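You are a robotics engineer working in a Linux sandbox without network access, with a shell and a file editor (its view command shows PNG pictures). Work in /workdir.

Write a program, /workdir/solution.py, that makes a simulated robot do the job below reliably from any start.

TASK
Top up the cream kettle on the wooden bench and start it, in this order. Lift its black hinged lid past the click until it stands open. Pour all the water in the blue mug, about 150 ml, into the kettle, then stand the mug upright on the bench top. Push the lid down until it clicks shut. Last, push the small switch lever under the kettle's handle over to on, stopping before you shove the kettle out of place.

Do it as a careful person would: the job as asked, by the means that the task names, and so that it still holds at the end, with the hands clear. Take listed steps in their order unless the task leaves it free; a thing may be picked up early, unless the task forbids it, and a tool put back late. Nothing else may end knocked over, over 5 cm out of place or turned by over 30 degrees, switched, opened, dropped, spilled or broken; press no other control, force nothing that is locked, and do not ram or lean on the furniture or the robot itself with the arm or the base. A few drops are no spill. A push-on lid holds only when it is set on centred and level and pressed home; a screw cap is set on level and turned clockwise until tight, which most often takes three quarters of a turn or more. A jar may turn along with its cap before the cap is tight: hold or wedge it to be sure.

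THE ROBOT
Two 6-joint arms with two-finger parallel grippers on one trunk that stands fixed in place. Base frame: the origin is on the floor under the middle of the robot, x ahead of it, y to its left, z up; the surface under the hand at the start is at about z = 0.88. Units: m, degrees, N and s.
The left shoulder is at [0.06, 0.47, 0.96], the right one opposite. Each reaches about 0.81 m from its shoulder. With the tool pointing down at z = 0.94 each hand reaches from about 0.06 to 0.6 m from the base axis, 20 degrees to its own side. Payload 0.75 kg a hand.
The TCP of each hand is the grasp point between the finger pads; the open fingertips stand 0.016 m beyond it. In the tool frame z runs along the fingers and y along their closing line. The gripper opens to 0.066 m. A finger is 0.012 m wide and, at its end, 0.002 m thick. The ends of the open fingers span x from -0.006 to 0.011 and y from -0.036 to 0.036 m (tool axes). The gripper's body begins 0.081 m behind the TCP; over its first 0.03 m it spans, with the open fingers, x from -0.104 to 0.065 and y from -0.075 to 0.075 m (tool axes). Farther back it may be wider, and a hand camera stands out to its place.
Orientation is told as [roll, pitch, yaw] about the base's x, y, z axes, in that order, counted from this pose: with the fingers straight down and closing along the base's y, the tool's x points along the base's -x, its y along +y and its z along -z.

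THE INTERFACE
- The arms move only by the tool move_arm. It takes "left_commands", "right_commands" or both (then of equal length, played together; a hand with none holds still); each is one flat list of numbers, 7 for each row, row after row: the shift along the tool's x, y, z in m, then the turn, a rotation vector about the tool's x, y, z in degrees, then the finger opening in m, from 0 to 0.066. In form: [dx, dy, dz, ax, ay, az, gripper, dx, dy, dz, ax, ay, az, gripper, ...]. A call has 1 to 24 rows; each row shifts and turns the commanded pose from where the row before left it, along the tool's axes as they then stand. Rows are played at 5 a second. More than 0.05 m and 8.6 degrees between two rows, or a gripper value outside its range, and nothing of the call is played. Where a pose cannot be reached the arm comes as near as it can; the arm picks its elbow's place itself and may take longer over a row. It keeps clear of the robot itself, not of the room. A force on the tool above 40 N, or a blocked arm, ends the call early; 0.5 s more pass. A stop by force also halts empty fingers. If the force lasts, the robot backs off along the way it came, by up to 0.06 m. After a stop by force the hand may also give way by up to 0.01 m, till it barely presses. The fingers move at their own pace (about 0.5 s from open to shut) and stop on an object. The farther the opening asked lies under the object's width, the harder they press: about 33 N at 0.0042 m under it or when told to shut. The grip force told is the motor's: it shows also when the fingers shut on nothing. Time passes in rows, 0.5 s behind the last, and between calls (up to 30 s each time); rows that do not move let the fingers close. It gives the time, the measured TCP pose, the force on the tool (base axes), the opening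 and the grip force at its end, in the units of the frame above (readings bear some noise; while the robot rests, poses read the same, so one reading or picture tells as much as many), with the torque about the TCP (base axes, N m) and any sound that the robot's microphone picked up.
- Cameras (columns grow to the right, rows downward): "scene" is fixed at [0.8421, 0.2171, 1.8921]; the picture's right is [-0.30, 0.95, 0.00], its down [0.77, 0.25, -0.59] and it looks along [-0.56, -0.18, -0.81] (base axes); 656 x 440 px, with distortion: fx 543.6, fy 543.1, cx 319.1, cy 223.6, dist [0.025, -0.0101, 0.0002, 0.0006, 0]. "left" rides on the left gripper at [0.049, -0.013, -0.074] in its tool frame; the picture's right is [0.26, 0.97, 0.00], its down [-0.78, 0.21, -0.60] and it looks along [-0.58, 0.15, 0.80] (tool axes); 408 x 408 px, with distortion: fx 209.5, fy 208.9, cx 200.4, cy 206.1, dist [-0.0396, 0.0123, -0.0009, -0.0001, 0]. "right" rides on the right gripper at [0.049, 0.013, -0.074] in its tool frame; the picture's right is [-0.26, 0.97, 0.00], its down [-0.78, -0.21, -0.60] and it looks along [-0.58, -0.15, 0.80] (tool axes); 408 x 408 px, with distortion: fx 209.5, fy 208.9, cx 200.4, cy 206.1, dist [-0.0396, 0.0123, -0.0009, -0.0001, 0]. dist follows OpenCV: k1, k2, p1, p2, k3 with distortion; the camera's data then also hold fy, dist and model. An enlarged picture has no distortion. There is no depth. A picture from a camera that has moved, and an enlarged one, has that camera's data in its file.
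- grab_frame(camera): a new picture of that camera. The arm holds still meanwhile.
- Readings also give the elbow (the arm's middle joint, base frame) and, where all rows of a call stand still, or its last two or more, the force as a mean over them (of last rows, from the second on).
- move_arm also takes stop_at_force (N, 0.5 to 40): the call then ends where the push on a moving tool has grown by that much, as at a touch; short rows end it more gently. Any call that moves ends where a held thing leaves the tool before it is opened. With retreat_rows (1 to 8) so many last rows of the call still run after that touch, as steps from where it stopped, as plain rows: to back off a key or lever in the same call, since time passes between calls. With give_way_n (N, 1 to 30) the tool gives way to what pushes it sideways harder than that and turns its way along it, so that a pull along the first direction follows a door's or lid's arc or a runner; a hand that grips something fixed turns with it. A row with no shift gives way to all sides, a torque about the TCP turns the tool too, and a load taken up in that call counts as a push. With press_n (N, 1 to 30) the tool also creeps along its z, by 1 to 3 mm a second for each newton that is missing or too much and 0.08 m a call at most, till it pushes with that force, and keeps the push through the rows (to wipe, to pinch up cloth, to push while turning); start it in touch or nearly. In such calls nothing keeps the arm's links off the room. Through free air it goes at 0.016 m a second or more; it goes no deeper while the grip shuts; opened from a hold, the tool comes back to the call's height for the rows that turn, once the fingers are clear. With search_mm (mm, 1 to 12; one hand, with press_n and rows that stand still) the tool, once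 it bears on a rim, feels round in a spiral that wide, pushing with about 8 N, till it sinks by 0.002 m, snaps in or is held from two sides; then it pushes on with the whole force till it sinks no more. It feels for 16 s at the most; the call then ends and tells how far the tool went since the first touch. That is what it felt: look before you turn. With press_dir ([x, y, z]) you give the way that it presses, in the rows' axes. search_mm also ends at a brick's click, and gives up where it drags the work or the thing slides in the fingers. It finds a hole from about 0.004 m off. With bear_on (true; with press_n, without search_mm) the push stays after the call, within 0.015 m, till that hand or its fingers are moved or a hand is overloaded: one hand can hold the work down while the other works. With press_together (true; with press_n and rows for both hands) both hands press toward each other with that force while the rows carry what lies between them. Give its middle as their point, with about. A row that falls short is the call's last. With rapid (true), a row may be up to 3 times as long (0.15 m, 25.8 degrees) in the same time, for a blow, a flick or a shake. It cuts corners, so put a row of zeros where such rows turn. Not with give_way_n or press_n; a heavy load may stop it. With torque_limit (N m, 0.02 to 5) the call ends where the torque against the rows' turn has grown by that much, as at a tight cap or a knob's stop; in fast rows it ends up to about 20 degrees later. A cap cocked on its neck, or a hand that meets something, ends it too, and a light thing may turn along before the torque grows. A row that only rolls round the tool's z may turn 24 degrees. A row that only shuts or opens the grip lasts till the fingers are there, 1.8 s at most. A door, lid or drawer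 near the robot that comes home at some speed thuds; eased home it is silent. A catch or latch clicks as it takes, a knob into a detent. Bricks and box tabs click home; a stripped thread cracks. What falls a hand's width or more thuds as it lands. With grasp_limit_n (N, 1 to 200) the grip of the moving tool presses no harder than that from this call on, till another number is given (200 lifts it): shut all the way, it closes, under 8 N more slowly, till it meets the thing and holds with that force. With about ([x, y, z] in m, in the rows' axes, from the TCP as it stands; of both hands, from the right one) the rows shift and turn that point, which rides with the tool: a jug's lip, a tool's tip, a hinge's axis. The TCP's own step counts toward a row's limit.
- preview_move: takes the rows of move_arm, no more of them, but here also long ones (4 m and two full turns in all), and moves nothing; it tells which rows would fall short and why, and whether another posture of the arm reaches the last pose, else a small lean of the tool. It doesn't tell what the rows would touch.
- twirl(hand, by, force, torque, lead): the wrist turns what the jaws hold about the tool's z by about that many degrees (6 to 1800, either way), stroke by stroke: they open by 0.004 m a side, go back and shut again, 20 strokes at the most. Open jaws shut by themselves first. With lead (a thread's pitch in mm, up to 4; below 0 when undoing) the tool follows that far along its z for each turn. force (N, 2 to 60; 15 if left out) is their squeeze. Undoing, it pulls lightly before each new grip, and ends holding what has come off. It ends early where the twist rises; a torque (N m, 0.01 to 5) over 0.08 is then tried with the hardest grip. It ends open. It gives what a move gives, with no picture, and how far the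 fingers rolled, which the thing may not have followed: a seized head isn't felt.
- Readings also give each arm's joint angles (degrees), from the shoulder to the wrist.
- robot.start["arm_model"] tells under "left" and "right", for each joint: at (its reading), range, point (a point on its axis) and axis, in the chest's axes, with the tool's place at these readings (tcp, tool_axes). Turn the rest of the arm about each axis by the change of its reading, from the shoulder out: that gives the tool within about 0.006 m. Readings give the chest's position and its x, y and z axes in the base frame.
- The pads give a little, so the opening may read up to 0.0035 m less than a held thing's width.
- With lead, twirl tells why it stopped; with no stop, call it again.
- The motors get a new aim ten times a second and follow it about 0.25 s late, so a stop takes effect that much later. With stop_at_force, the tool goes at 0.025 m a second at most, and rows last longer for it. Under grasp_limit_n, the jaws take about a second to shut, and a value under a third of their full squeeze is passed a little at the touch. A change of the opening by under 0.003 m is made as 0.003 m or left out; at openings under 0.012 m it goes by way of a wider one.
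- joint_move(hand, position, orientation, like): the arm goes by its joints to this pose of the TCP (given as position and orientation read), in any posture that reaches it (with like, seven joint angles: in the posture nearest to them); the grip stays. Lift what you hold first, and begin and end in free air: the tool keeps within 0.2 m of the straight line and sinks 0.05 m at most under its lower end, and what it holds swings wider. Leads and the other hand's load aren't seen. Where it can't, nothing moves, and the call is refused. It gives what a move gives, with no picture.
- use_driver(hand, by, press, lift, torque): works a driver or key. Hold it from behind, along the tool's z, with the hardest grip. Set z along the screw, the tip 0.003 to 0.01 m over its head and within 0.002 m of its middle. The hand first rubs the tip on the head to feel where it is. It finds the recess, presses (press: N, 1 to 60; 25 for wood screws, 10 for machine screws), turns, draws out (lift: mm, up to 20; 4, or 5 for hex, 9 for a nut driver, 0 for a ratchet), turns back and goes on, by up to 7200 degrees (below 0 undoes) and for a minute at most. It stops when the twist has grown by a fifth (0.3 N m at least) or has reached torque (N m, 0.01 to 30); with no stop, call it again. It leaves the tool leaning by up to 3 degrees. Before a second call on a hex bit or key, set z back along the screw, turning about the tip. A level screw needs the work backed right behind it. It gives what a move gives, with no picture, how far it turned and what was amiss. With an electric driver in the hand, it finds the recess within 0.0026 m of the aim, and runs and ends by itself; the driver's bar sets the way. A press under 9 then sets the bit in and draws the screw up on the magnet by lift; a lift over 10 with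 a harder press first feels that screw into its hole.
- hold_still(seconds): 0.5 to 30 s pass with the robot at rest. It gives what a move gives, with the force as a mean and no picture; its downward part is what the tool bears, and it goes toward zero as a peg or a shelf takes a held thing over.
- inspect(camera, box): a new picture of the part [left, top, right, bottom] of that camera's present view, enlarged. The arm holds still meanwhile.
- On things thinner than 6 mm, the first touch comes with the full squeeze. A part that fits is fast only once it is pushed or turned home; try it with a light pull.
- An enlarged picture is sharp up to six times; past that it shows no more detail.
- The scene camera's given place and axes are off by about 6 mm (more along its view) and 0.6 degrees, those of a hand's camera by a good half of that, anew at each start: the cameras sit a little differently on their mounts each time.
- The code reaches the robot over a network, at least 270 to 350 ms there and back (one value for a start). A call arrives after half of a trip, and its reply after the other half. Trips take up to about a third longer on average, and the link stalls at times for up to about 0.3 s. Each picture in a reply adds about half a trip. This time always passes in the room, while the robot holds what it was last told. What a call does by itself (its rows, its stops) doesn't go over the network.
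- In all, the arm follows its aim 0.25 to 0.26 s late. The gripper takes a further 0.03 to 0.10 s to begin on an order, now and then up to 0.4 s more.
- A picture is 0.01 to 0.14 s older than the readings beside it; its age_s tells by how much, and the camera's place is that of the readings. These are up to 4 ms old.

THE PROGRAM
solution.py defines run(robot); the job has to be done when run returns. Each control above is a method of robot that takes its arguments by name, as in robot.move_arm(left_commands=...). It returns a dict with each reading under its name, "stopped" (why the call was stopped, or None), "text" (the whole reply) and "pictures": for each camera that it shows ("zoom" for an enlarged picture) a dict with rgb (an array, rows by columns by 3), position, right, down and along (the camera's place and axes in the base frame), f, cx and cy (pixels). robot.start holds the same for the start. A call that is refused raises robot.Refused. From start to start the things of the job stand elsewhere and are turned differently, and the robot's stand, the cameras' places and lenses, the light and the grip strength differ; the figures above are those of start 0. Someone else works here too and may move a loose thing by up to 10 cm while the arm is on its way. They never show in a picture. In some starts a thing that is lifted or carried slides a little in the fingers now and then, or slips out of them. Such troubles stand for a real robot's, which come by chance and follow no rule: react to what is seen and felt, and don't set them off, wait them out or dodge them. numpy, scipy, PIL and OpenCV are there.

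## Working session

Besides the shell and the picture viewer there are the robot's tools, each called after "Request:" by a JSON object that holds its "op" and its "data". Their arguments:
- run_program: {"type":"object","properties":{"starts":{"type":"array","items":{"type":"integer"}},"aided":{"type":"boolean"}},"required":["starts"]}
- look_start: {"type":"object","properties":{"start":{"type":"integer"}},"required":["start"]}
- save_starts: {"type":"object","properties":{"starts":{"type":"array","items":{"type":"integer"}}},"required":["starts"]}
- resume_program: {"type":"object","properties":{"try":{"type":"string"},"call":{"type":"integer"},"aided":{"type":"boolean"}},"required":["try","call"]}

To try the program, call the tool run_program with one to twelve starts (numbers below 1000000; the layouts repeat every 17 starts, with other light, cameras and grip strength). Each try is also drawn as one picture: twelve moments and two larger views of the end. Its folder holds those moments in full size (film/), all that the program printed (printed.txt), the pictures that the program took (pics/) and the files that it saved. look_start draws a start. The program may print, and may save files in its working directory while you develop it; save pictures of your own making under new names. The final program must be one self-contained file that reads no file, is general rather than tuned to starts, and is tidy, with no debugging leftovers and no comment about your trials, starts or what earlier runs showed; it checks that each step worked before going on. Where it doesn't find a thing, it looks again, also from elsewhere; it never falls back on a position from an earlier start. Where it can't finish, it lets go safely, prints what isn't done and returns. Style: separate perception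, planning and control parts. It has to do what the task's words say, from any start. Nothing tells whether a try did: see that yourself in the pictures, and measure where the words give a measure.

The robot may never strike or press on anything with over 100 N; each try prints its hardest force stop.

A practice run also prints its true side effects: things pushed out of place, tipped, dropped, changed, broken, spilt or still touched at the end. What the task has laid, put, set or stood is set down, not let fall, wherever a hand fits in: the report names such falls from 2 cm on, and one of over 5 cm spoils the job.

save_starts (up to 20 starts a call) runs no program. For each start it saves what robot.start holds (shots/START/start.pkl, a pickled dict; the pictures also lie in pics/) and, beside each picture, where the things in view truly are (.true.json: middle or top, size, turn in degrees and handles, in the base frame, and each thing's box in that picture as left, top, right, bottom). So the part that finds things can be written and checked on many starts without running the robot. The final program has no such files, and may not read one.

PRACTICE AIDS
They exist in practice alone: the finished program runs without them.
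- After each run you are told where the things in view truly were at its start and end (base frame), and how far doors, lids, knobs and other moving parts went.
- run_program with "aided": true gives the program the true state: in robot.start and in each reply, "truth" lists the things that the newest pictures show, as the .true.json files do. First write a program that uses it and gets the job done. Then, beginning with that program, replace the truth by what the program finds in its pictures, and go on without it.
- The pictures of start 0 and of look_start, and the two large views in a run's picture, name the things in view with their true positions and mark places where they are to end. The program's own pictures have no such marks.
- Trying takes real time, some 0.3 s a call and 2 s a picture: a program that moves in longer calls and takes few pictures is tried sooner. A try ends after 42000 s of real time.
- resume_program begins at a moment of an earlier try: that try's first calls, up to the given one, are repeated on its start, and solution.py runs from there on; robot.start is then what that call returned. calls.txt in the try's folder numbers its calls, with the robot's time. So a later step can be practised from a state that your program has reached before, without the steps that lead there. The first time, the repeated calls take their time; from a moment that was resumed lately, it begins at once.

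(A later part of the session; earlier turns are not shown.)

```bash
cd /workdir; cat dev/p5_find.py dev/p6_arm.py
```

```text
# ---------------------------------------------------------------------------
# Perception: finding the things, and telling the state they are in.
# ---------------------------------------------------------------------------

WORK_AREA = np.array([[0.2, -0.6], [0.8, 0.3]])


def likely_places(view, shape, count):
    """Places on the bench where a round standing shape matches the picture best."""
    cell, fine = 0.1, 14
    steps = (np.arange(fine) + 0.5) * cell / fine - cell / 2
    shifts = np.stack([*np.meshgrid(steps, steps, indexing="ij"), np.zeros((fine, fine))], axis=-1)
    xs, ys = (np.arange(low + cell / 2, high, cell) for low, high in WORK_AREA.T)
    score = np.zeros((len(xs), fine, len(ys), fine))
    for (i, x), (j, y) in itertools.product(enumerate(xs), enumerate(ys)):
        outline = seen_outline(view, shape, standing((x, y), 0))
        if view.shows(outline.points, margin=-40).any():
            outline = outline.only(slice(None, None, max(1, len(outline.points) // 90)))
            pixels = view.pixels(outline.points + shifts[:, :, None])
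            score[i, :, j] = view.contrast(pixels, view.trace(outline)[1], outline.colour, gap=2.5).mean(2)
    score = score.reshape(len(xs) * fine, -1)
    peaks = sorted(np.argwhere(score == maximum_filter(score, size=7)), key=lambda peak: -score[tuple(peak)])
    return [WORK_AREA[0] + (peak + 0.5) * cell / fine for peak in peaks[:count]]


def upright(at):
    return standing(at[:2, 3], azimuth(at[:, 0]))


def standing_spread(view):
    """How far a thing on the bench may seem tilted, turned, shifted and raised in a view."""
    return [view.error, view.error, 6.0, 0.015, 0.015, min(0.009 * view.error, 0.015)]


def find_kettle(view):
    """The kettle's pose, or None; the view's camera is set right by it."""
    spread, fits = standing_spread(view), []
    for place in likely_places(view, kettle_body_outline, 3):
        rough = standing(place, 0)
        body = refine(view, kettle_body_outline, rough, rough, rough[:3, 3], spread).pose
        turned = [body @ pose(rotation=turn(Z, yaw)) for yaw in range(0, 360, 6)]
        at = max(turned, key=lambda at: view.agreement(seen_outline(view, kettle_outline, at), slack=3.0).sum())
        fits.append(refine(view, kettle_outline, at, upright(at), at[:3, 3], spread))
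    fit = max(fits, key=lambda fit: fit.count)
    if fit.support < 0.35 or fit.count < 60:
        return None
    kettle = upright(fit.pose)
    view.camera = kettle @ inv(fit.pose) @ view.camera
    return kettle


def hide_kettle(view, kettle):
    view.cover(carry(kettle, np.concatenate([ring(*corner, DARK, 24).points for corner in KETTLE_WALL])), 1)


def lid_angle(view, kettle):
    """Open where the lid's dark disc shows above the rim, else zero."""
    outline = seen_outline(view, partial(lid_outline, LID_OPEN), kettle)
    raised = outline.only(outline.points[:, 2] > BENCH_Z + KNOB[2] + 0.02)
    return LID_OPEN if view.match(raised, slack=3.0) > 0.25 else 0.0


def lamp_glows(view, kettle):
    """True where the dark paddle of the switch shows its bright lamp."""
    face = carry(kettle @ switch_placing(SWITCH_ON), box_points((0.104, -0.006, 0.042), (0.119, 0.006, 0.042), 0.001))
    light = view.sample(view.light, view.pixels(face))
    return light.max() > -0.35 and light.max() - np.median(light) > 0.6


def find_mug(view):
    """The upright mug's pose but for its handle, or None."""
    places = [standing(place, 0) for place in likely_places(view, mug_outline, 3)]
    fits = [refine(view, mug_outline, at, at, at[:3, 3], standing_spread(view)) for at in places]
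    fit = max(fits, key=lambda fit: fit.count)
    return fit.pose if fit.support > 0.55 and fit.count > 40 else None


def handle_scores(view, mug):
    """For each whole degree of bearing: how well the blue beside the mug's body suits a handle there."""
    body = carry(mug, np.concatenate([ring(*corner, BLUE, 36).points for corner in MUG_PROFILE]))
    bar = np.concatenate([spaced(MUG_HANDLE, 0.003) + side * Y for side in (-0.003, 0.0, 0.003)])
    turns = [mug @ pose(rotation=turn(Z, bearing - azimuth(mug[:, 0]))) for bearing in range(360)]
    pixels = view.pixels(np.array([carry(at, bar) for at in turns]))
    blue = np.clip((view.sample(view.blue, pixels) + 0.04) / 0.08, -1, 1)
    return gaussian_filter1d((blue * view.sample(view.free * view.outside(body, 1), pixels)).mean(1), 3, mode="wrap")


def find_press(view):
    """The pose of the red badge press, or None."""
    red = np.clip((-view.green - 0.2) / 0.08, 0, 1) * view.free
    frame = np.concatenate([box_points(*box) for box in PRESS_FRAME])[::3]
    low, high = np.array(PRESS_FRAME[0]) + [[-0.012, -0.012, 0.007], [0.012, 0.012, -0.008]]
    border = spaced(box_corners(low, high)[[0, 2, 6, 4, 0]], 0.01)
    places = np.stack(np.meshgrid(*(np.arange(*span, 0.006) for span in WORK_AREA.T), [BENCH_Z]), -1).reshape(-1, 1, 3)
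    inside, outside = (view.sample(red, view.pixels(points + places)).mean(1) for points in (frame, border))
    scores = inside - outside
    return standing(places[scores.argmax(), 0], 0) if scores.max() > 0.1 else None


class Bench:
    """Where the things are, as the cameras last showed them."""

    def __init__(self):
        self.kettle = self.mug = self.press = None
        self.lid = 0.0
        self.handle = np.zeros(360)

    def note_mug(self, view, seen):
        """Take the mug's place from a view, and its handle's bearing from all views since it last moved."""
        moved = self.mug is None or apart(self.mug, seen)[0] > 0.025
        self.handle = (0.1 if moved else 0.7) * self.handle + handle_scores(view, seen)
        self.mug = placed(MUG_HEIGHT * Z, carry(seen, MUG_HEIGHT * Z), turn(Z, self.handle.argmax()))
# ---------------------------------------------------------------------------
# Planning: the arm's kinematics.
# ---------------------------------------------------------------------------

class Arm:
    """Waist, shoulder, elbow and a wrist of roll, bend and spin, with the elbow up."""

    def __init__(self, start, side):
        model = start["arm_model"][side]
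        points = np.array(model["point"]) + start["chest position"]
        self.shoulder = points[1]
        self.upper = np.linalg.norm(points[3] - points[1])
        self.fore = np.linalg.norm(points[5] - points[3])
        self.hand = np.linalg.norm(np.array(model["tcp"]) + start["chest position"] - points[5])

    def bearing(self, point):
        return azimuth(point - self.shoulder)

    def wrist(self, read):
        return read[:3, 3] - self.hand * read[:3, 2]

    def stretch(self, read):
        """The share of the arm's full length that a pose takes."""
        return np.linalg.norm(self.wrist(read) - self.shoulder) / (self.upper + self.fore)

    def angles(self, read):
        out = self.wrist(read) - self.shoulder
        length = min(np.linalg.norm(out), self.upper + self.fore - 1e-6)
        at_shoulder, at_wrist = (np.degrees(np.arccos((a * a + length ** 2 - b * b) / (2 * a * length)))
                                 for a, b in ((self.upper, self.fore), (self.fore, self.upper)))
        lean = np.degrees(np.arctan2(np.hypot(*out[:2]), out[2]))
        forearm = turn(Z, azimuth(out)) @ turn(Y, lean + at_wrist)
        local = forearm.T @ read[:3, :3]
        return np.array([azimuth(out), lean - at_shoulder, at_shoulder + at_wrist,
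                         azimuth(local[:, 2]), np.degrees(np.arccos(np.clip(local[2, 2], -1, 1))),
                         np.degrees(np.arctan2(local[2, 1], -local[2, 0]))])

    def joints(self, angles):
        """The places of elbow and wrist, and the tool's pose."""
        waist, shoulder, elbow, roll, bend, spin = angles
        upper = turn(Z, waist) @ turn(Y, shoulder)
        forearm = upper @ turn(Y, elbow)
        axes = forearm @ turn(Z, roll) @ turn(Y, bend) @ turn(Z, spin)
        elbow_place = self.shoulder + self.upper * upper[:, 2]
        wrist_place = elbow_place + self.fore * forearm[:, 2]
        return elbow_place, wrist_place, pose(wrist_place + self.hand * axes[:, 2], axes)

    def forearm(self, angles):
        """The forearm's pose at the wrist, from the first three joints."""
        _, wrist, straight = self.joints([*angles, 0.0, 0.0, 0.0])
        return pose(wrist, straight[:3, :3])

    def trail(self, angles, way):
        """How far weight and friction leave the first three joints off their command."""
        out = np.hypot(*(self.forearm(angles)[:2, 3] - self.shoulder[:2])) - 0.35
        return np.array([0.0, 0.84 + 4.4 * out, 0.3]) - way * [0.15, 0.92 + 2.1 * out, 0.38]

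    def give(self, read, force):
        """How far the first three joints, and the wrist as a whole, spring under a force at the tool."""
        angles = self.angles(read)
        elbow, wrist, _ = self.joints(angles)
        about_shoulder, about_elbow, about_wrist = np.cross(read[:3, 3] - [self.shoulder, elbow, wrist], force)
        hinge = heading(angles[0] + 90.0)
        return np.array([about_shoulder[2] / 1.5, about_shoulder @ hinge / 2.4, about_elbow @ hinge / 2.7]), about_wrist / 1.5


class CalibratedArm(Arm):
    """An arm that learns from sightings how its tool's true pose differs from the read one.

    A Kalman filter holds the joints' offsets, a shift of the shoulder, a misplacement of
    the tool, and the rest of the error at the last sighting.
    """

    JOINTS, SHOULDER, TOOL, REST = slice(0, 6), slice(6, 9), slice(9, 15), slice(15, 21)
    SPREAD = np.r_[[1.5] * 3, [3.0] * 3, 0.01, 0.01, 0.004, [0.5] * 3, [0.003] * 3, [0.8] * 3, [0.003] * 3]

    def __init__(self, start, side):
        super().__init__(start, side)
        self.errors, self.doubt = np.zeros(len(self.SPREAD)), np.diag(self.SPREAD ** 2)

    def with_errors(self, read, errors):
        tool = self.joints(self.angles(read) + errors[self.JOINTS])[2] @ nudged(np.eye(4), errors[self.TOOL])
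        return nudged(pose(errors[self.SHOULDER]) @ tool, errors[self.REST])

    def as_true(self, read):
        return self.with_errors(read, self.errors)

    def as_read(self, tool):
        tool = pose(-self.errors[self.SHOULDER]) @ nudged(tool, -self.errors[self.REST])
        angles = self.angles(tool @ inv(nudged(np.eye(4), self.errors[self.TOOL])))
        return self.joints(angles - self.errors[self.JOINTS])[2]

    def slope(self, read):
        """How the true pose changes with each of the errors."""
        tool = self.as_true(read)
        return np.stack([step_between(tool, self.with_errors(read, self.errors + change)) / change.sum()
                         for change in np.diag(0.01 * self.SPREAD)], axis=1)

    def spread(self, read):
        """How far the tool may well be turned and shifted from where it is taken to be."""
        slope = self.slope(read)
        return np.sqrt(np.diag(slope @ self.doubt @ slope.T))

    def note_sighting(self, read, tool, doubt):
        self.errors[self.REST] = 0.0
        slope = self.slope(read)
        gain = self.doubt @ slope.T @ inv(slope @ self.doubt @ slope.T + doubt)
        self.errors = self.errors + gain @ step_between(self.as_true(read), tool)
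        lasting = (self.doubt - gain @ slope @ self.doubt)[:self.REST.start, :self.REST.start]
        self.doubt = block_diag(lasting, self.doubt[self.REST, self.REST])
```

```bash
cd /workdir; cat dev/p6b_plan.py dev/p7_hand.py
```

```text
# ---------------------------------------------------------------------------
# Planning: room round the hand, and routes through it.
# ---------------------------------------------------------------------------

WIDE = 0.066
HAND_BOXES = [((-0.037, -0.075, -0.111), (0.037, 0.075, -0.078)),
              ((0.037, -0.024, -0.095), (0.065, 0.024, -0.072)),
              ((-0.104, -0.025, -0.135), (-0.037, 0.025, -0.081)),
              ((-0.025, -0.03, -0.23), (0.025, 0.03, -0.111))]
FINGER_BOXES = [((-0.03, -0.031, -0.078), (0.03, 0.031, -0.04)),
                ((-0.018, -0.022, -0.04), (0.02, 0.022, -0.012)),
                ((-0.008, -0.012, -0.012), (0.014, 0.012, 0.016))]
MUG_HANDLE_BOX = ((0.039, -0.007, 0.017), (0.077, 0.007, 0.087))
FOREARM_RADIUS = 0.03
# The forearm's axis stays above this, and so above the machines' housings on the bench.
FOREARM_FLOOR = BENCH_Z + 0.168


def thinned(*clouds, cell=0.01):
    points = np.concatenate(clouds)
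    return points[np.unique(np.round(points / cell), axis=0, return_index=True)[1]]


def surface_points(*surfaces):
    return thinned(*(surface.first[:, :3] for surface in surfaces))


KETTLE_POINTS = thinned(surface_points(SURFACES["base"], SURFACES["wall"], SURFACES["handle"]),
                        ring(0.059, KETTLE_RIM_HEIGHT, DARK).points, spaced(KETTLE_SPOUT, 0.008))
LID_POINTS = thinned(surface_points(turned_surface(LID_PROFILE, DARK)), surface_points(SURFACES["knob"]) + KNOB * X)
MUG_POINTS = surface_points(SURFACES["mug"], SURFACES["mug handle"])
PRESS_POINTS = np.concatenate([box_points(*box) for box in PRESS_FRAME + PRESS_STEEL]
                              + [surface_points(tube_surface(PRESS_LEVER, 0.012, DARK))])


def obstacles(bench, with_mug=True):
    """Points on everything that a hand has to keep clear of."""
    things = [(bench.press, PRESS_POINTS), (bench.mug if with_mug else None, MUG_POINTS), (bench.kettle, KETTLE_POINTS),
              (bench.kettle, carry(lid_placing(bench.lid), LID_POINTS))]
    return np.concatenate([np.zeros((1, 3))] + [carry(at, points) for at, points in things if at is not None])


def box_gap(points, low, high):
    return np.sqrt((np.maximum(np.maximum(low - points, points - high), 0) ** 2).sum(1).min())


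def mug_gap(mug, points):
    local = carry(inv(mug), points)
    beside = np.hypot(local[:, 0], local[:, 1]) - MUG_RADIUS
    beyond = np.abs(local[:, 2] - MUG_HEIGHT / 2) - MUG_HEIGHT / 2
    return min(np.hypot(np.maximum(beside, 0), np.maximum(beyond, 0)).min(), box_gap(local, *MUG_HANDLE_BOX))


def clearance(arm, tool, points, opening=WIDE, held=None):
    """The least distance from forearm, hand and held mug to these points, or from the hand to the bench."""
    fingers = [(low - Y * opening / 2, high + Y * opening / 2) for low, high in FINGER_BOXES]
    local = carry(inv(tool), points)
    gaps = [box_gap(local, *box) for box in HAND_BOXES + fingers]
    elbow, wrist, _ = arm.joints(arm.angles(tool))
    share = np.clip((points - elbow) @ (wrist - elbow) / arm.fore ** 2, 0, 1)
    gaps.append(np.linalg.norm(points - elbow - share[:, None] * (wrist - elbow), axis=1).min() - FOREARM_RADIUS)
    gaps.append(carry(tool, np.concatenate([box_corners(*box) for box in HAND_BOXES]))[:, 2].min() - BENCH_Z)
    return min(gaps if held is None else gaps + [mug_gap(tool @ held, points)])


def strain(arm, tool):
    """Zero for an easy posture, and above one near the ends of the arm's range or with a low forearm."""
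    read = arm.as_read(tool)
    angles = arm.angles(read)
    _, _, elbow_angle, roll, bend, spin = angles
    elbow, wrist, _ = arm.joints(angles)
    return max((arm.stretch(read) - 0.85) / 0.11, (elbow_angle - 125) / 30, (abs(roll) - 110) / 50,
               (bend - 90) / 30, (25 - bend) / 18, (abs(spin) - 125) / 40,
               tightness(0.4 * elbow[2] + 0.6 * wrist[2] - FOREARM_FLOOR, 0.045))


def tightness(gap, ample):
    """Zero with ample room, and above one where less than a third of it is left."""
    return max(0.0, 1.5 * (1 - gap / ample))


def cost(*burdens):
    return sum(burden ** 2 + 20 * max(burden - 1, 0) for burden in burdens)


def plan_route(arm, start, goal, points, opening=WIDE, held=None):
    """Poses that lead to a goal: straight where there is room, else higher up or nearer the shoulder."""
    ample = min(0.045, *(clearance(arm, end, points, opening, held) + 0.004 for end in (start, goal)))
    usual = max(strain(arm, start), strain(arm, goal), 0.5)

    def rating(route):
        path = stepped([start, *route], 0.025, 10.0)
        length = sum(apart(*pair)[0] for pair in zip([start] + route, route))
        return cost(tightness(min(clearance(arm, tool, points, opening, held) for tool in path), ample),
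                    max(max(strain(arm, tool) for tool in path) - usual, 0.0) * 2) + 0.5 * length

    straight = rating([goal])
    if straight < 0.5 * apart(start, goal)[0] + 0.1:
        return [goal]
    routes = []
    for shares, lift, inward in itertools.product(((0.0, 1.0), (0.0,), (0.5,), (1.0,)), (0.0, 0.05, 0.11), (0.0, 0.07)):
        vias = [blend(start, goal, share) for share in shares]
        top = max(start[2, 3], goal[2, 3]) + lift
        routes.append([pose((top - via[2, 3]) * Z - inward * heading(arm.bearing(via[:3, 3]))) @ via for via in vias] + [goal])
    return min(routes + [[goal]], key=rating)


# ---------------------------------------------------------------------------
# Planning: the poses of each step.
# ---------------------------------------------------------------------------

PAD = np.array([0.004, 0.0, 0.008])
TIP_EDGE = np.array([0.009, 0.0, 0.016])
MOUTH = np.array([-0.008, 0.0, KETTLE_RIM_HEIGHT])
# The mug's tilt, how far its lip is short of the kettle's mouth, and the swerve that keeps the hand off the lid.
POUR_STAGES = [(24, 0.06, 0), (42, 0.025, 0), (52, 0.022, 5), (62, 0.02, 10),
               (74, 0.018, 15), (88, 0.015, 17), (110, 0.012, 17)]


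def lookout(arm, mount, target, distance, dip):
    """The pose from which the hand's camera sees a point between the open fingers."""
    eye = mount[:3, 3]
    return placed(eye + distance * unit(TIP_EDGE - eye), target, aim(arm.bearing(target), dip))


def rim_hold(arm, kettle, above=0.0, back=0.0):
    """Shut fingers lying across the rim, in front of the lid."""
    spot = carry(kettle, [-0.049, -0.001, KETTLE_RIM_HEIGHT])
    bearing = arm.bearing(spot) + np.clip(wrap(azimuth(kettle[:, 0]) - 52 - arm.bearing(spot)), -12, 12)
    return placed(TIP_EDGE, spot + above * Z - back * heading(bearing), aim(bearing, 27))


def knob_hold(arm, kettle, angle):
    """Pads on the knob of a lid at this angle; on its way it only pivots between them."""
    level = aim(arm.bearing(carry(kettle, KNOB)), 20)
    lid = kettle @ lid_placing(min(angle, LID_OPEN - 2))
    closing = lid[:3, :3] @ kettle[:3, :3].T @ level[:, 1]
    along = unit(level[:, 2] - closing * (closing @ level[:, 2]))
    return placed(PAD, carry(lid, KNOB), np.c_[np.cross(closing, along), closing, along])


def wall_pinch(mug, bearing, dip):
    """Pads on the mug's wall, on its right side as seen along the bearing."""
    depth = np.interp(dip, [35, 60], [0.016, 0.024])
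    chord = depth / np.tan(np.radians(dip - 11.6)) + 0.0095 * np.sin(np.radians(dip))
    edge = (mug[:3, 3] + (MUG_RIM_RADIUS - 0.002) * heading(bearing - 90) + (MUG_HEIGHT - depth) * Z
            + (chord / 2 - 0.0095 * np.sin(np.radians(dip))) * heading(bearing))
    return placed(TIP_EDGE, edge, aim(bearing, dip))


def lip_spot(lip_angle):
    return MUG_RIM_RADIUS * heading(lip_angle) + MUG_HEIGHT * Z


def pour_path(kettle, held, lip_angle, direction):
    """Tool poses that tip a held mug over the kettle, with its lip as low as is safe."""
    top = carry(kettle, KETTLE_POINTS[KETTLE_POINTS[:, 2] > 0.17])
    path = []
    for tilt, short, swerve in POUR_STAGES:
        bearing = direction + swerve
        mug = placed(lip_spot(lip_angle), carry(kettle, MOUTH) + 0.028 * Z - short * heading(bearing),
                     turn(heading(bearing + 90), tilt) @ turn(Z, bearing - lip_angle))
        while mug_gap(mug, top) < 0.018 or box_gap(carry(held @ inv(mug), top), *HAND_BOXES[0]) < 0.022:
            mug = pose(0.003 * Z) @ mug
        path.append(mug @ inv(held))
    return path


class Pouring(NamedTuple):
    cost: float
    lip_angle: float
    direction: float


def plan_pouring(arm, kettle, points, held):
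    """The side of the rim to pour over, and the bearing to pour along."""
    opposite = azimuth(-inv(held)[:3, 3])
    plans = []
    for aside, swerve in itertools.product((-20, 0, 20), (-10, 0, 10, 20)):
        lip_angle, direction = opposite + aside, arm.bearing(kettle[:3, 3]) + 90 + swerve + aside / 2
        path = pour_path(kettle, held, lip_angle, direction)
        drop = carry(inv(kettle) @ path[2] @ held, lip_spot(lip_angle))[2] - KETTLE_RIM_HEIGHT
        burden = cost(max(strain(arm, tool) for tool in path), abs(aside) / 45, max(drop - 0.04, 0) / 0.05,
                      tightness(min(clearance(arm, tool, points, 0.01) for tool in path), 0.035))
        plans.append(Pouring(burden, lip_angle, direction))
    return min(plans)


class Pinch(NamedTuple):
    cost: float
    bearing: float
    dip: float


def rate_pinch(arm, mug, points, swerve, dip):
    bearing = arm.bearing(mug[:3, 3]) + swerve
    handle = wrap(azimuth(mug[:, 0]) - bearing + 90)
    tools = [pose(height * Z) @ wall_pinch(mug, bearing, dip) for height in (0.0, 0.06)]
    room = min(clearance(arm, tool, points, 0.035) for tool in tools)
    return Pinch(cost(max(strain(arm, tool) for tool in tools), tightness(room, 0.045), abs(swerve) / 120, (54 - dip) / 40,
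                      max(0.0, 62 - abs(handle + 12)) / 17, max(0.0, abs(handle) - 110) / 70), bearing, dip)


def plan_pinch(arm, mug, kettle, points):
    """The grip on the mug that is clear of its handle and of all else, and pours best."""
    def with_pouring(pinch):
        return pinch.cost + plan_pouring(arm, kettle, points, inv(wall_pinch(mug, pinch.bearing, pinch.dip)) @ mug).cost

    shortlist = [pinch for dip in (38, 46, 54)
                 for pinch in sorted(rate_pinch(arm, mug, points, swerve, dip) for swerve in range(-80, 61, 10))[:3]]
    return min(shortlist, key=with_pouring)


def switch_touch(kettle, rotation, above):
    """The lower fingertip of the open hand on the switch's paddle."""
    tips = np.concatenate(finger_corners(FINGER[FINGER[:, 2] > 0], WIDE))
    return placed(tips[(tips @ rotation[2]).argmin()], carry(kettle @ switch_placing(0), SWITCH_SPOT + above * Z), rotation)


def plan_switch(arm, kettle, points):
    """Tool axes with which the hand, on its side, comes down past the kettle's handle onto the switch."""
    def rating(rotation):
        tools = [switch_touch(kettle, rotation, above) for above in (-0.011, 0.02)]
        return cost(max(strain(arm, tool) for tool in tools),
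                    tightness(min(clearance(arm, tool, points) for tool in tools), 0.024))

    bearing = arm.bearing(carry(kettle @ switch_placing(0), SWITCH_SPOT))
    return min((aim(bearing + swerve, dip, roll) for swerve, dip, roll
                in itertools.product(range(-48, -11, 3), range(27, 40, 3), (-95, -105, -115))), key=rating)


def switch_approach(arm, kettle, rotation):
    """Poses that lead round the handle to the switch: drawn back, and swung left and up about the shoulder."""
    over = switch_touch(kettle, rotation, 0.012)
    hinge = heading(arm.bearing(over[:3, 3]) - 90)
    return [swing(arm.shoulder, turn(Z, left) @ turn(hinge, up)) @ over @ pose(-back * Z)
            for back, left, up in ((0.16, 0.0, 6.0), (0.04, 3.0, 4.5), (0.0, 1.5, 2.0))]
# ---------------------------------------------------------------------------
# Control: the link to the robot, and one arm with its gripper and camera.
# ---------------------------------------------------------------------------

SIDES = ("left", "right")


class Trouble(Exception):
    """A step has not worked."""


class Link:
    """The robot's latest readings, the poses it was last told, and whether it has heard a click."""

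    def __init__(self, robot):
        self.robot, self.reading, self.clicked = robot, robot.start, False
        self.commands = {side: self.read(side) for side in SIDES}

    def read(self, side):
        angles = Rotation.from_euler("xyz", self.reading[side + "_orientation"], degrees=True)
        return pose(self.reading[side + "_position"], angles.as_matrix() @ TOOL_DOWN)

    def call(self, name, **arguments):
        try:
            reply = getattr(self.robot, name)(**arguments)
        except self.robot.Refused as refusal:
            raise Trouble(f"the robot refused a call: {refusal}") from refusal
        self.clicked |= any(line.startswith("heard") and "click" in line for line in reply["text"].splitlines())
        return reply

    def picture(self, camera):
        return self.call("grab_frame", camera=camera)["pictures"][camera]

    def wait(self, seconds):
        self.reading = self.call("hold_still", seconds=seconds)

    def play(self, side, commands, opening):
        """Send commanded poses as rows. A stop leaves both hands told to stay where they are."""
        path = stepped([self.commands[side], *commands], 0.045, 8.0)
        for first in range(0, len(path), 24):
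            rows = []
            for command in path[first:first + 24]:
                step = inv(self.commands[side]) @ command
                rows += [*step[:3, 3], *turn_vector(step[:3, :3]), opening]
                self.commands[side] = command
            self.reading = self.call("move_arm", **{side + "_commands": [float(value) for value in rows]})
            if self.reading["stopped"]:
                self.commands = {side: self.read(side) for side in SIDES}
                raise Trouble(self.reading["stopped"])


class Hand:
    """Takes and gives true poses, which differ from the read ones by what its camera last showed."""

    def __init__(self, link, side):
        start = link.robot.start
        self.link, self.side, self.arm = link, side, CalibratedArm(start, side)
        self.opening, self.weight, self.held = WIDE, 0.0, None
        self.way, self.trim, self.wrist_trim = np.zeros(3), np.zeros(3), np.eye(3)
        view = View(start["pictures"][side])
        fingers = fit_shape(view, fingers_outline, self.read, view.eye, [0.3] * 3 + [0.003] * 3, 15)
        self.mount = inv(fingers.pose if fingers.support > 0.6 else self.read) @ view.camera

    @property
    def read(self):
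        return self.link.read(self.side)

    @property
    def tool(self):
        return self.arm.as_true(self.read)

    @property
    def width(self):
        return self.link.reading[self.side + "_grip_width"]

    def led(self, path, force):
        """Commands that lead the soft joints by as much as they will trail along a path of read poses."""
        commands, before = [], self.arm.angles(self.read)[:3]
        for read in path:
            angles = self.arm.angles(read)[:3]
            moving = np.abs(angles - before) > 0.04
            self.way, before = np.where(moving, np.sign(angles - before), self.way), np.where(moving, angles, before)
            joint_give, wrist_give = self.arm.give(read, force)
            forearm = self.arm.forearm(angles)
            ahead = self.arm.forearm(angles - self.arm.trail(angles, self.way) + self.trim + joint_give)
            wrist = self.wrist_trim @ turn_by(wrist_give @ forearm[:3, :3])
            commands.append(ahead @ pose(rotation=wrist) @ inv(forearm) @ read)
        return commands

    def move(self, *tools, step=0.025, angle=6.0, push=(0.0, 0.0, 0.0)):
        """Go through these poses, so far and by such an angle in a row, pushing with a force in N."""
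        path = stepped([self.read, *map(self.arm.as_read, tools)], step, angle)
        self.link.play(self.side, self.led(path, np.array(push) + self.weight * Z), self.opening)

    def learn(self, tool, gain=0.7):
        """Trim the lead by how far the arm, in free air, has come to rest off a pose."""
        reads = self.arm.as_read(tool), self.read
        angles = [self.arm.angles(read)[:3] for read in reads]
        wrists = [(inv(self.arm.forearm(joints)) @ read)[:3, :3] for joints, read in zip(angles, reads)]
        self.trim = np.clip(self.trim + gain * (angles[0] - angles[1]), -3.0, 3.0)
        wrist_trim = turn_vector(self.wrist_trim) + gain * turn_vector(wrists[0] @ wrists[1].T)
        self.wrist_trim = turn_by(np.clip(wrist_trim, -4.0, 4.0))

    def settle(self, *tools, tolerance=0.002, **pace):
        """Move through free air until the hand rests at the last of these poses."""
        for _ in range(5):
            self.move(*tools, **pace)
            tools = tools[-1:]
            self.learn(tools[0])
            if apart(self.tool, tools[0])[0] < tolerance:
                return
        if apart(self.tool, tools[0])[0] > tolerance + 0.008:
            raise Trouble(f"the {self.side} hand doesn't get to its place")

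    def grip(self, opening):
        self.opening = opening
        self.link.play(self.side, [self.link.commands[self.side]] * 2, opening)

    def look(self):
        """A picture with the camera at its true pose, and the fingers left out."""
        view = View(self.link.picture(self.side), error=self.arm.spread(self.read)[:3].max())
        view.camera = self.tool @ self.mount
        for finger in finger_corners(np.r_[FINGER, FINGER_ROOT], self.width):
            view.cover(carry(self.tool, finger), 3)
        return view

    def fit(self, view, shape, expected):
        """Where a view shows a thing, allowing for the error in the hand's pose."""
        return fit_shape(view, shape, expected, self.tool[:3, 3], 2 * self.arm.spread(self.read), 45)
```

```bash
cd /workdir; cat dev/p8_job.py
```

```text
# ---------------------------------------------------------------------------
# Control: keeping watch over the bench.
# ---------------------------------------------------------------------------

SEARCH_SPOTS = [("right", (0.43, -0.27)), ("left", (0.45, -0.03)), ("right", (0.47, -0.1)),
                ("right", (0.38, -0.45)), ("left", (0.42, 0.12))]


class Watch:
    """Moves the hands through free air, and takes the pictures that keep the bench's state up to date."""

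    def __init__(self, link):
        self.link, self.bench = link, Bench()
        self.hands = {side: Hand(link, side) for side in SIDES}
        self.scene_camera = self.surveyed = None

    def travel(self, hand, goal, tolerance=0.004):
        points = obstacles(self.bench, with_mug=hand.held is None)
        route = plan_route(hand.arm, hand.tool, goal, points, hand.opening, hand.held)
        pace = {} if hand.held is None else {"step": 0.012, "angle": 3.0}
        hand.settle(*route, tolerance=tolerance, **pace)

    def face(self, hand, target, distance, dip):
        hand.opening = WIDE
        self.travel(hand, lookout(hand.arm, hand.mount, target, distance, dip), tolerance=0.02)

    def stand_by(self):
        """Take the hands to where they are clear of the work and see the whole kettle."""
        for hand in self.hands.values():
            if self.bench.kettle is not None and hand.held is None:
                self.face(hand, carry(self.bench.kettle, 0.18 * Z), 0.36, 55)

    def scene(self):
        view = View(self.link.picture("scene"))
        if self.scene_camera is not None:
            view.camera, view.error = self.scene_camera, 0.05
        return view

    def views(self):
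        """Pictures of the bench from one viewpoint after another."""
        yield self.scene()
        for hand in self.hands.values():
            yield hand.look()
        for side, spot in SEARCH_SPOTS:
            self.face(self.hands[side], np.array([*spot, BENCH_Z + 0.08]), 0.42, 66)
            yield self.hands[side].look()

    def first_look(self):
        view = View(self.link.robot.start["pictures"]["scene"])
        self.bench.kettle = find_kettle(view)
        if self.bench.kettle is not None:
            self.scene_camera = view.camera
        self.spot_mug(view)
        self.bench.press = find_press(view)

    def survey(self):
        """With both hands clear: find the kettle, correct the hands by it, and see how its lid stands."""
        if self.surveyed is self.link.reading:
            return
        self.stand_by()
        for view in self.views():
            kettle = find_kettle(view)
            if kettle is None:
                continue
            self.bench.kettle = kettle
            self.stand_by()
            with suppress(Trouble):
                self.sight_kettle(self.hands["right"], support=0.55, leeway=0.05)
                self.bench.lid = lid_angle(self.sight_kettle(self.hands["left"], support=0.55, leeway=0.05), kettle)
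                self.surveyed = self.link.reading
                return
        raise Trouble("the kettle isn't to be seen")

    def sight_kettle(self, hand, support=0.4, leeway=0.025, **parts):
        """Correct a hand's pose by a picture of the kettle with these parts, and give that view."""
        kettle, view = self.bench.kettle, hand.look()
        fit = hand.fit(view, partial(kettle_outline, **parts), kettle)
        tool = kettle @ inv(fit.pose) @ hand.tool
        shift, turned = apart(tool, hand.tool)
        if fit.support < support or fit.count < 30 or shift > leeway or turned > 12:
            raise Trouble(f"the {hand.side} camera doesn't show the kettle where it was")
        hand.arm.note_sighting(hand.read, tool, fit.doubt)
        view.camera = tool @ hand.mount
        return view

    def spot_mug(self, view):
        if self.bench.kettle is not None:
            hide_kettle(view, self.bench.kettle)
        mug = find_mug(view)
        if mug is not None:
            self.bench.note_mug(view, mug)
        return mug is not None

    def look_over_mug(self):
        hand = self.hands["right"]
        self.face(hand, carry(self.bench.mug, 0.06 * Z), 0.28, 78)
        return self.spot_mug(hand.look())

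    def locate_mug(self):
        """See the mug standing upright from close above: where it was, or else wherever it is."""
        if self.bench.mug is not None and self.look_over_mug():
            return
        self.stand_by()
        if not any(self.spot_mug(view) and self.look_over_mug() for view in self.views()):
            raise Trouble("no upright mug is to be seen")

    def sight_mug(self, hand):
        """Take the mug's exact place from a hand that is about to grasp it."""
        view, before = hand.look(), self.bench.mug
        fit = hand.fit(view, mug_outline, before)
        if fit.support < 0.55 or fit.count < 35 or tilt_of(fit.pose) > 10:
            raise Trouble("the mug doesn't stand where it was")
        self.bench.note_mug(view, fit.pose)
        shift, turned = apart(self.bench.mug, before)
        if shift > 0.025 or turned > 20:
            raise Trouble("the mug stands otherwise than it did")

    def sight_held(self, hand):
        """Whether the mug shows in the fingers, where it may have slid or swivelled."""
        view, tool = hand.look(), hand.tool
        for swivel in (0, -15, 15, -30, 30):
            expected = tool @ swing(PAD, turn(Y, swivel)) @ hand.held
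            fit = fit_shape(view, mug_outline, expected, tool[:3, 3], [5.0] * 3 + [0.004] * 3, 24)
            if fit.support > 0.5:
                hand.held = inv(tool) @ fit.pose
                return True
        return False


# ---------------------------------------------------------------------------
# Control: the steps of the job.
# ---------------------------------------------------------------------------

MUG_WEIGHT, WATER_WEIGHT = 2.5, 1.5


class Job:
    def __init__(self, robot):
        self.link = Link(robot)
        self.watch = Watch(self.link)
        self.bench = self.watch.bench
        self.left, self.right = (self.watch.hands[side] for side in SIDES)

    def lid_is_open(self):
        self.watch.survey()
        return self.bench.lid == LID_OPEN

    def open_lid(self):
        """The right hand holds the kettle down while the left one lifts the lid by its knob."""
        if self.lid_is_open():
            return
        with self.holding_kettle(), self.holding_knob():
            self.unlatch_lid()
            self.bench.lid = LID_OPEN
            self.swing_lid(range(20, 81, 10))
        if not self.lid_is_open():
            raise Trouble("the lid doesn't stand open")

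    @contextmanager
    def holding_kettle(self):
        hand, kettle = self.right, self.bench.kettle
        for above, back in ((0.06, 0.08), (0.02, 0.025)):
            self.watch.travel(hand, rim_hold(hand.arm, kettle, above, back))
            self.watch.sight_kettle(hand, lid=0.0)
        try:
            hand.opening = 0.0
            hand.settle(rim_hold(hand.arm, kettle, 0.006))
            hand.move(rim_hold(hand.arm, kettle, -0.006), step=0.004)
            self.press_rim(8.0)
            yield
        finally:
            hand.move(rim_hold(hand.arm, kettle, 0.02), rim_hold(hand.arm, kettle, 0.04, 0.06), step=0.01)

    def press_rim(self, force):
        hold = rim_hold(self.right.arm, self.bench.kettle, -0.006)
        self.right.move(hold, push=-force * Z)
        if apart(self.right.tool, hold)[0] > 0.009 + 0.0004 * force:
            raise Trouble("the fingers don't rest on the kettle's rim")

    @contextmanager
    def holding_knob(self):
        hand, kettle, lid = self.left, self.bench.kettle, self.bench.lid
        grasp = knob_hold(hand.arm, kettle, lid)
        self.watch.face(hand, carry(kettle @ lid_placing(lid), KNOB), 0.18, 42)
        self.watch.sight_kettle(hand, lid=lid)
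        self.watch.travel(hand, pose(0.008 * Z) @ grasp @ pose(-0.025 * Z))
        self.watch.sight_kettle(hand, lid=lid)
        try:
            hand.opening = 0.04
            hand.settle(grasp)
            hand.grip(0.0)
            self.check_knob()
            yield
        finally:
            hand.move(hand.tool)
            hand.grip(0.045)
            hand.move(pose(0.01 * Z) @ hand.tool @ pose(-0.06 * Z), step=0.015)

    def check_knob(self):
        if not 0.015 < self.left.width < 0.028:
            raise Trouble("the lid's knob isn't in the fingers")

    def unlatch_lid(self):
        """Pull on the knob, harder by steps, until the catch lets go."""
        start, rim = self.left.tool, self.right.tool
        up = self.bench.kettle[:3, :3] @ unit([0.25, 0.0, 1.0])
        for pull in np.arange(1.0, 26.0, 1.5):
            if pull > 7.0:
                self.press_rim(pull + 2.0)
            self.left.move(pose(0.003 * up) @ start, push=pull * up)
            self.check_knob()
            if self.right.tool[2, 3] > rim[2, 3] + 0.008:
                raise Trouble("the kettle rises with its lid")
            if apart(self.left.tool, start)[0] > 0.006 + 0.0006 * pull:
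                return
        raise Trouble("the lid's catch doesn't let go")

    def swing_lid(self, angles):
        self.left.move(*(knob_hold(self.left.arm, self.bench.kettle, angle) for angle in angles), step=0.008, angle=3.0)
        self.check_knob()

    def top_up(self):
        """Pour the mug out into the kettle. The mug is in the hand afterwards."""
        self.release_mug()
        self.open_lid()
        self.watch.locate_mug()
        self.take_mug()
        self.pour()

    def take_mug(self):
        hand, bench = self.right, self.bench
        _, bearing, dip = plan_pinch(hand.arm, bench.mug, bench.kettle, obstacles(bench, with_mug=False))
        self.watch.travel(hand, pose(0.05 * Z) @ wall_pinch(bench.mug, bearing, dip))
        self.watch.sight_mug(hand)
        grasp = wall_pinch(bench.mug, bearing, dip)
        hand.opening = 0.03
        hand.settle(pose(0.03 * Z) @ grasp)
        hand.held = inv(grasp) @ bench.mug
        hand.settle(grasp, step=0.01)
        hand.grip(0.0)
        if not 0.002 < hand.width < 0.009:
            raise Trouble("the mug's wall isn't between the fingers")
        hand.held, hand.weight = inv(hand.tool) @ bench.mug, MUG_WEIGHT + WATER_WEIGHT
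        hand.settle(pose(0.05 * Z) @ grasp, tolerance=0.004, step=0.008)
        self.check_mug()

    def check_mug(self):
        if self.right.width < 0.002 or not self.watch.sight_held(self.right):
            raise Trouble("the mug isn't in the fingers")

    def pour(self):
        hand, bench = self.right, self.bench
        _, lip_angle, direction = plan_pouring(hand.arm, bench.kettle, obstacles(bench, with_mug=False), hand.held)
        passed = pour_path(bench.kettle, hand.held, lip_angle, direction)[:1]
        self.watch.travel(hand, passed[0])
        self.watch.sight_kettle(self.left, leeway=0.012, lid=LID_OPEN)
        try:
            for stage in range(1, len(POUR_STAGES)):
                self.check_mug()
                passed.append(pour_path(bench.kettle, hand.held, lip_angle, direction)[stage])
                hand.weight = MUG_WEIGHT + WATER_WEIGHT * np.interp(POUR_STAGES[stage][0], [58, 85], [1, 0])
                hand.move(passed[-1], step=0.006, angle=2.0)
            self.link.wait(2.5)
            self.check_mug()
            if tilt_of(hand.tool @ hand.held) < 99:
                raise Trouble("the mug hasn't tipped far enough to be empty")
        finally:
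            hand.move(*passed[-2::-1], passed[0], step=0.012, angle=5.0)

    def release_mug(self):
        """If the fingers are at the mug: set it down where it stood, and take them off it."""
        hand, bench = self.right, self.bench
        if hand.held is None:
            return
        if hand.weight and hand.width > 0.002:
            for height in (0.06, 0.02):
                self.watch.sight_held(hand)
                self.watch.travel(hand, pose(height * Z) @ bench.mug @ inv(hand.held), tolerance=0.003)
            rest = pose(-0.005 * Z) @ bench.mug @ inv(hand.held)
            hand.move(rest, step=0.004)
            hand.weight = 0.0
            hand.move(rest)
        hand.weight = 0.0
        hand.grip(0.03)
        hand.move(pose(0.05 * Z) @ hand.tool, step=0.01)
        hand.held = None

    def stand_mug(self):
        self.release_mug()
        self.watch.locate_mug()

    def shut_lid(self):
        """Lower the lid by its knob, and push harder by steps until it clicks."""
        if self.lid_is_open():
            self.link.clicked = False
        if not self.link.clicked:
            with self.holding_knob():
                self.swing_lid([*np.arange(self.bench.lid - 12, 9, -10), 4])
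                self.push_to_click(knob_hold(self.left.arm, self.bench.kettle, -1), (0, 2, 4, 6, 9, 12, 15, 19, 23))
        if self.lid_is_open() or not self.link.clicked:
            raise Trouble("the lid hasn't clicked shut")

    def push_to_click(self, tool, forces):
        for force in forces:
            if self.link.clicked or self.left.tool[2, 3] < tool[2, 3] - 0.01:
                return
            self.left.move(tool, push=-force * Z)

    def switch_on(self):
        """Push the lever down with one fingertip, harder by steps until it clicks, and look at its lamp."""
        self.watch.survey()
        hand, kettle = self.left, self.bench.kettle
        rotation = plan_switch(hand.arm, kettle, obstacles(self.bench))
        touch = partial(switch_touch, kettle, rotation)
        first, *stations = switch_approach(hand.arm, kettle, rotation)
        self.watch.travel(hand, first)
        self.watch.sight_kettle(hand, lid=0.0)
        passed = [first]
        try:
            for station in stations:
                hand.settle(station, tolerance=0.003, step=0.015)
                passed.append(station)
                view = self.watch.sight_kettle(hand, switch=0.0)
            if not lamp_glows(view, kettle):
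                self.link.clicked = False
                hand.settle(touch(0.01), step=0.006)
                hand.move(touch(0.0), step=0.003)
                self.push_to_click(touch(-0.004), np.arange(0.0, 13.0, 1.5))
                hand.move(touch(0.012), passed[-1], step=0.008)
                view = self.watch.sight_kettle(hand, switch=SWITCH_ON)
        finally:
            hand.move(*passed[::-1], step=0.012)
        if not lamp_glows(view, kettle):
            raise Trouble("the switch's lamp is dark")

    def withdraw(self):
        self.release_mug()
        self.watch.stand_by()


def attempt(step, tries=4):
    """Whether a step has worked within so many tries."""
    for _ in range(tries):
        try:
            step()
            return True
        except Trouble as trouble:
            print(f"{step.__name__}: {trouble}")
    return False


def run(robot):
    job = Job(robot)
    job.watch.first_look()
    steps = [("open the lid", job.open_lid), ("pour the water", job.top_up), ("stand the mug", job.stand_mug),
             ("shut the lid", job.shut_lid), ("switch the kettle on", job.switch_on)]
    while steps and attempt(steps[0][1]):
        steps.pop(0)
    undone = [name for name, _ in steps] + ([] if attempt(job.withdraw) else ["take the hands clear"])
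    print("Not done: " + ", ".join(undone) if undone else "Done.")
```

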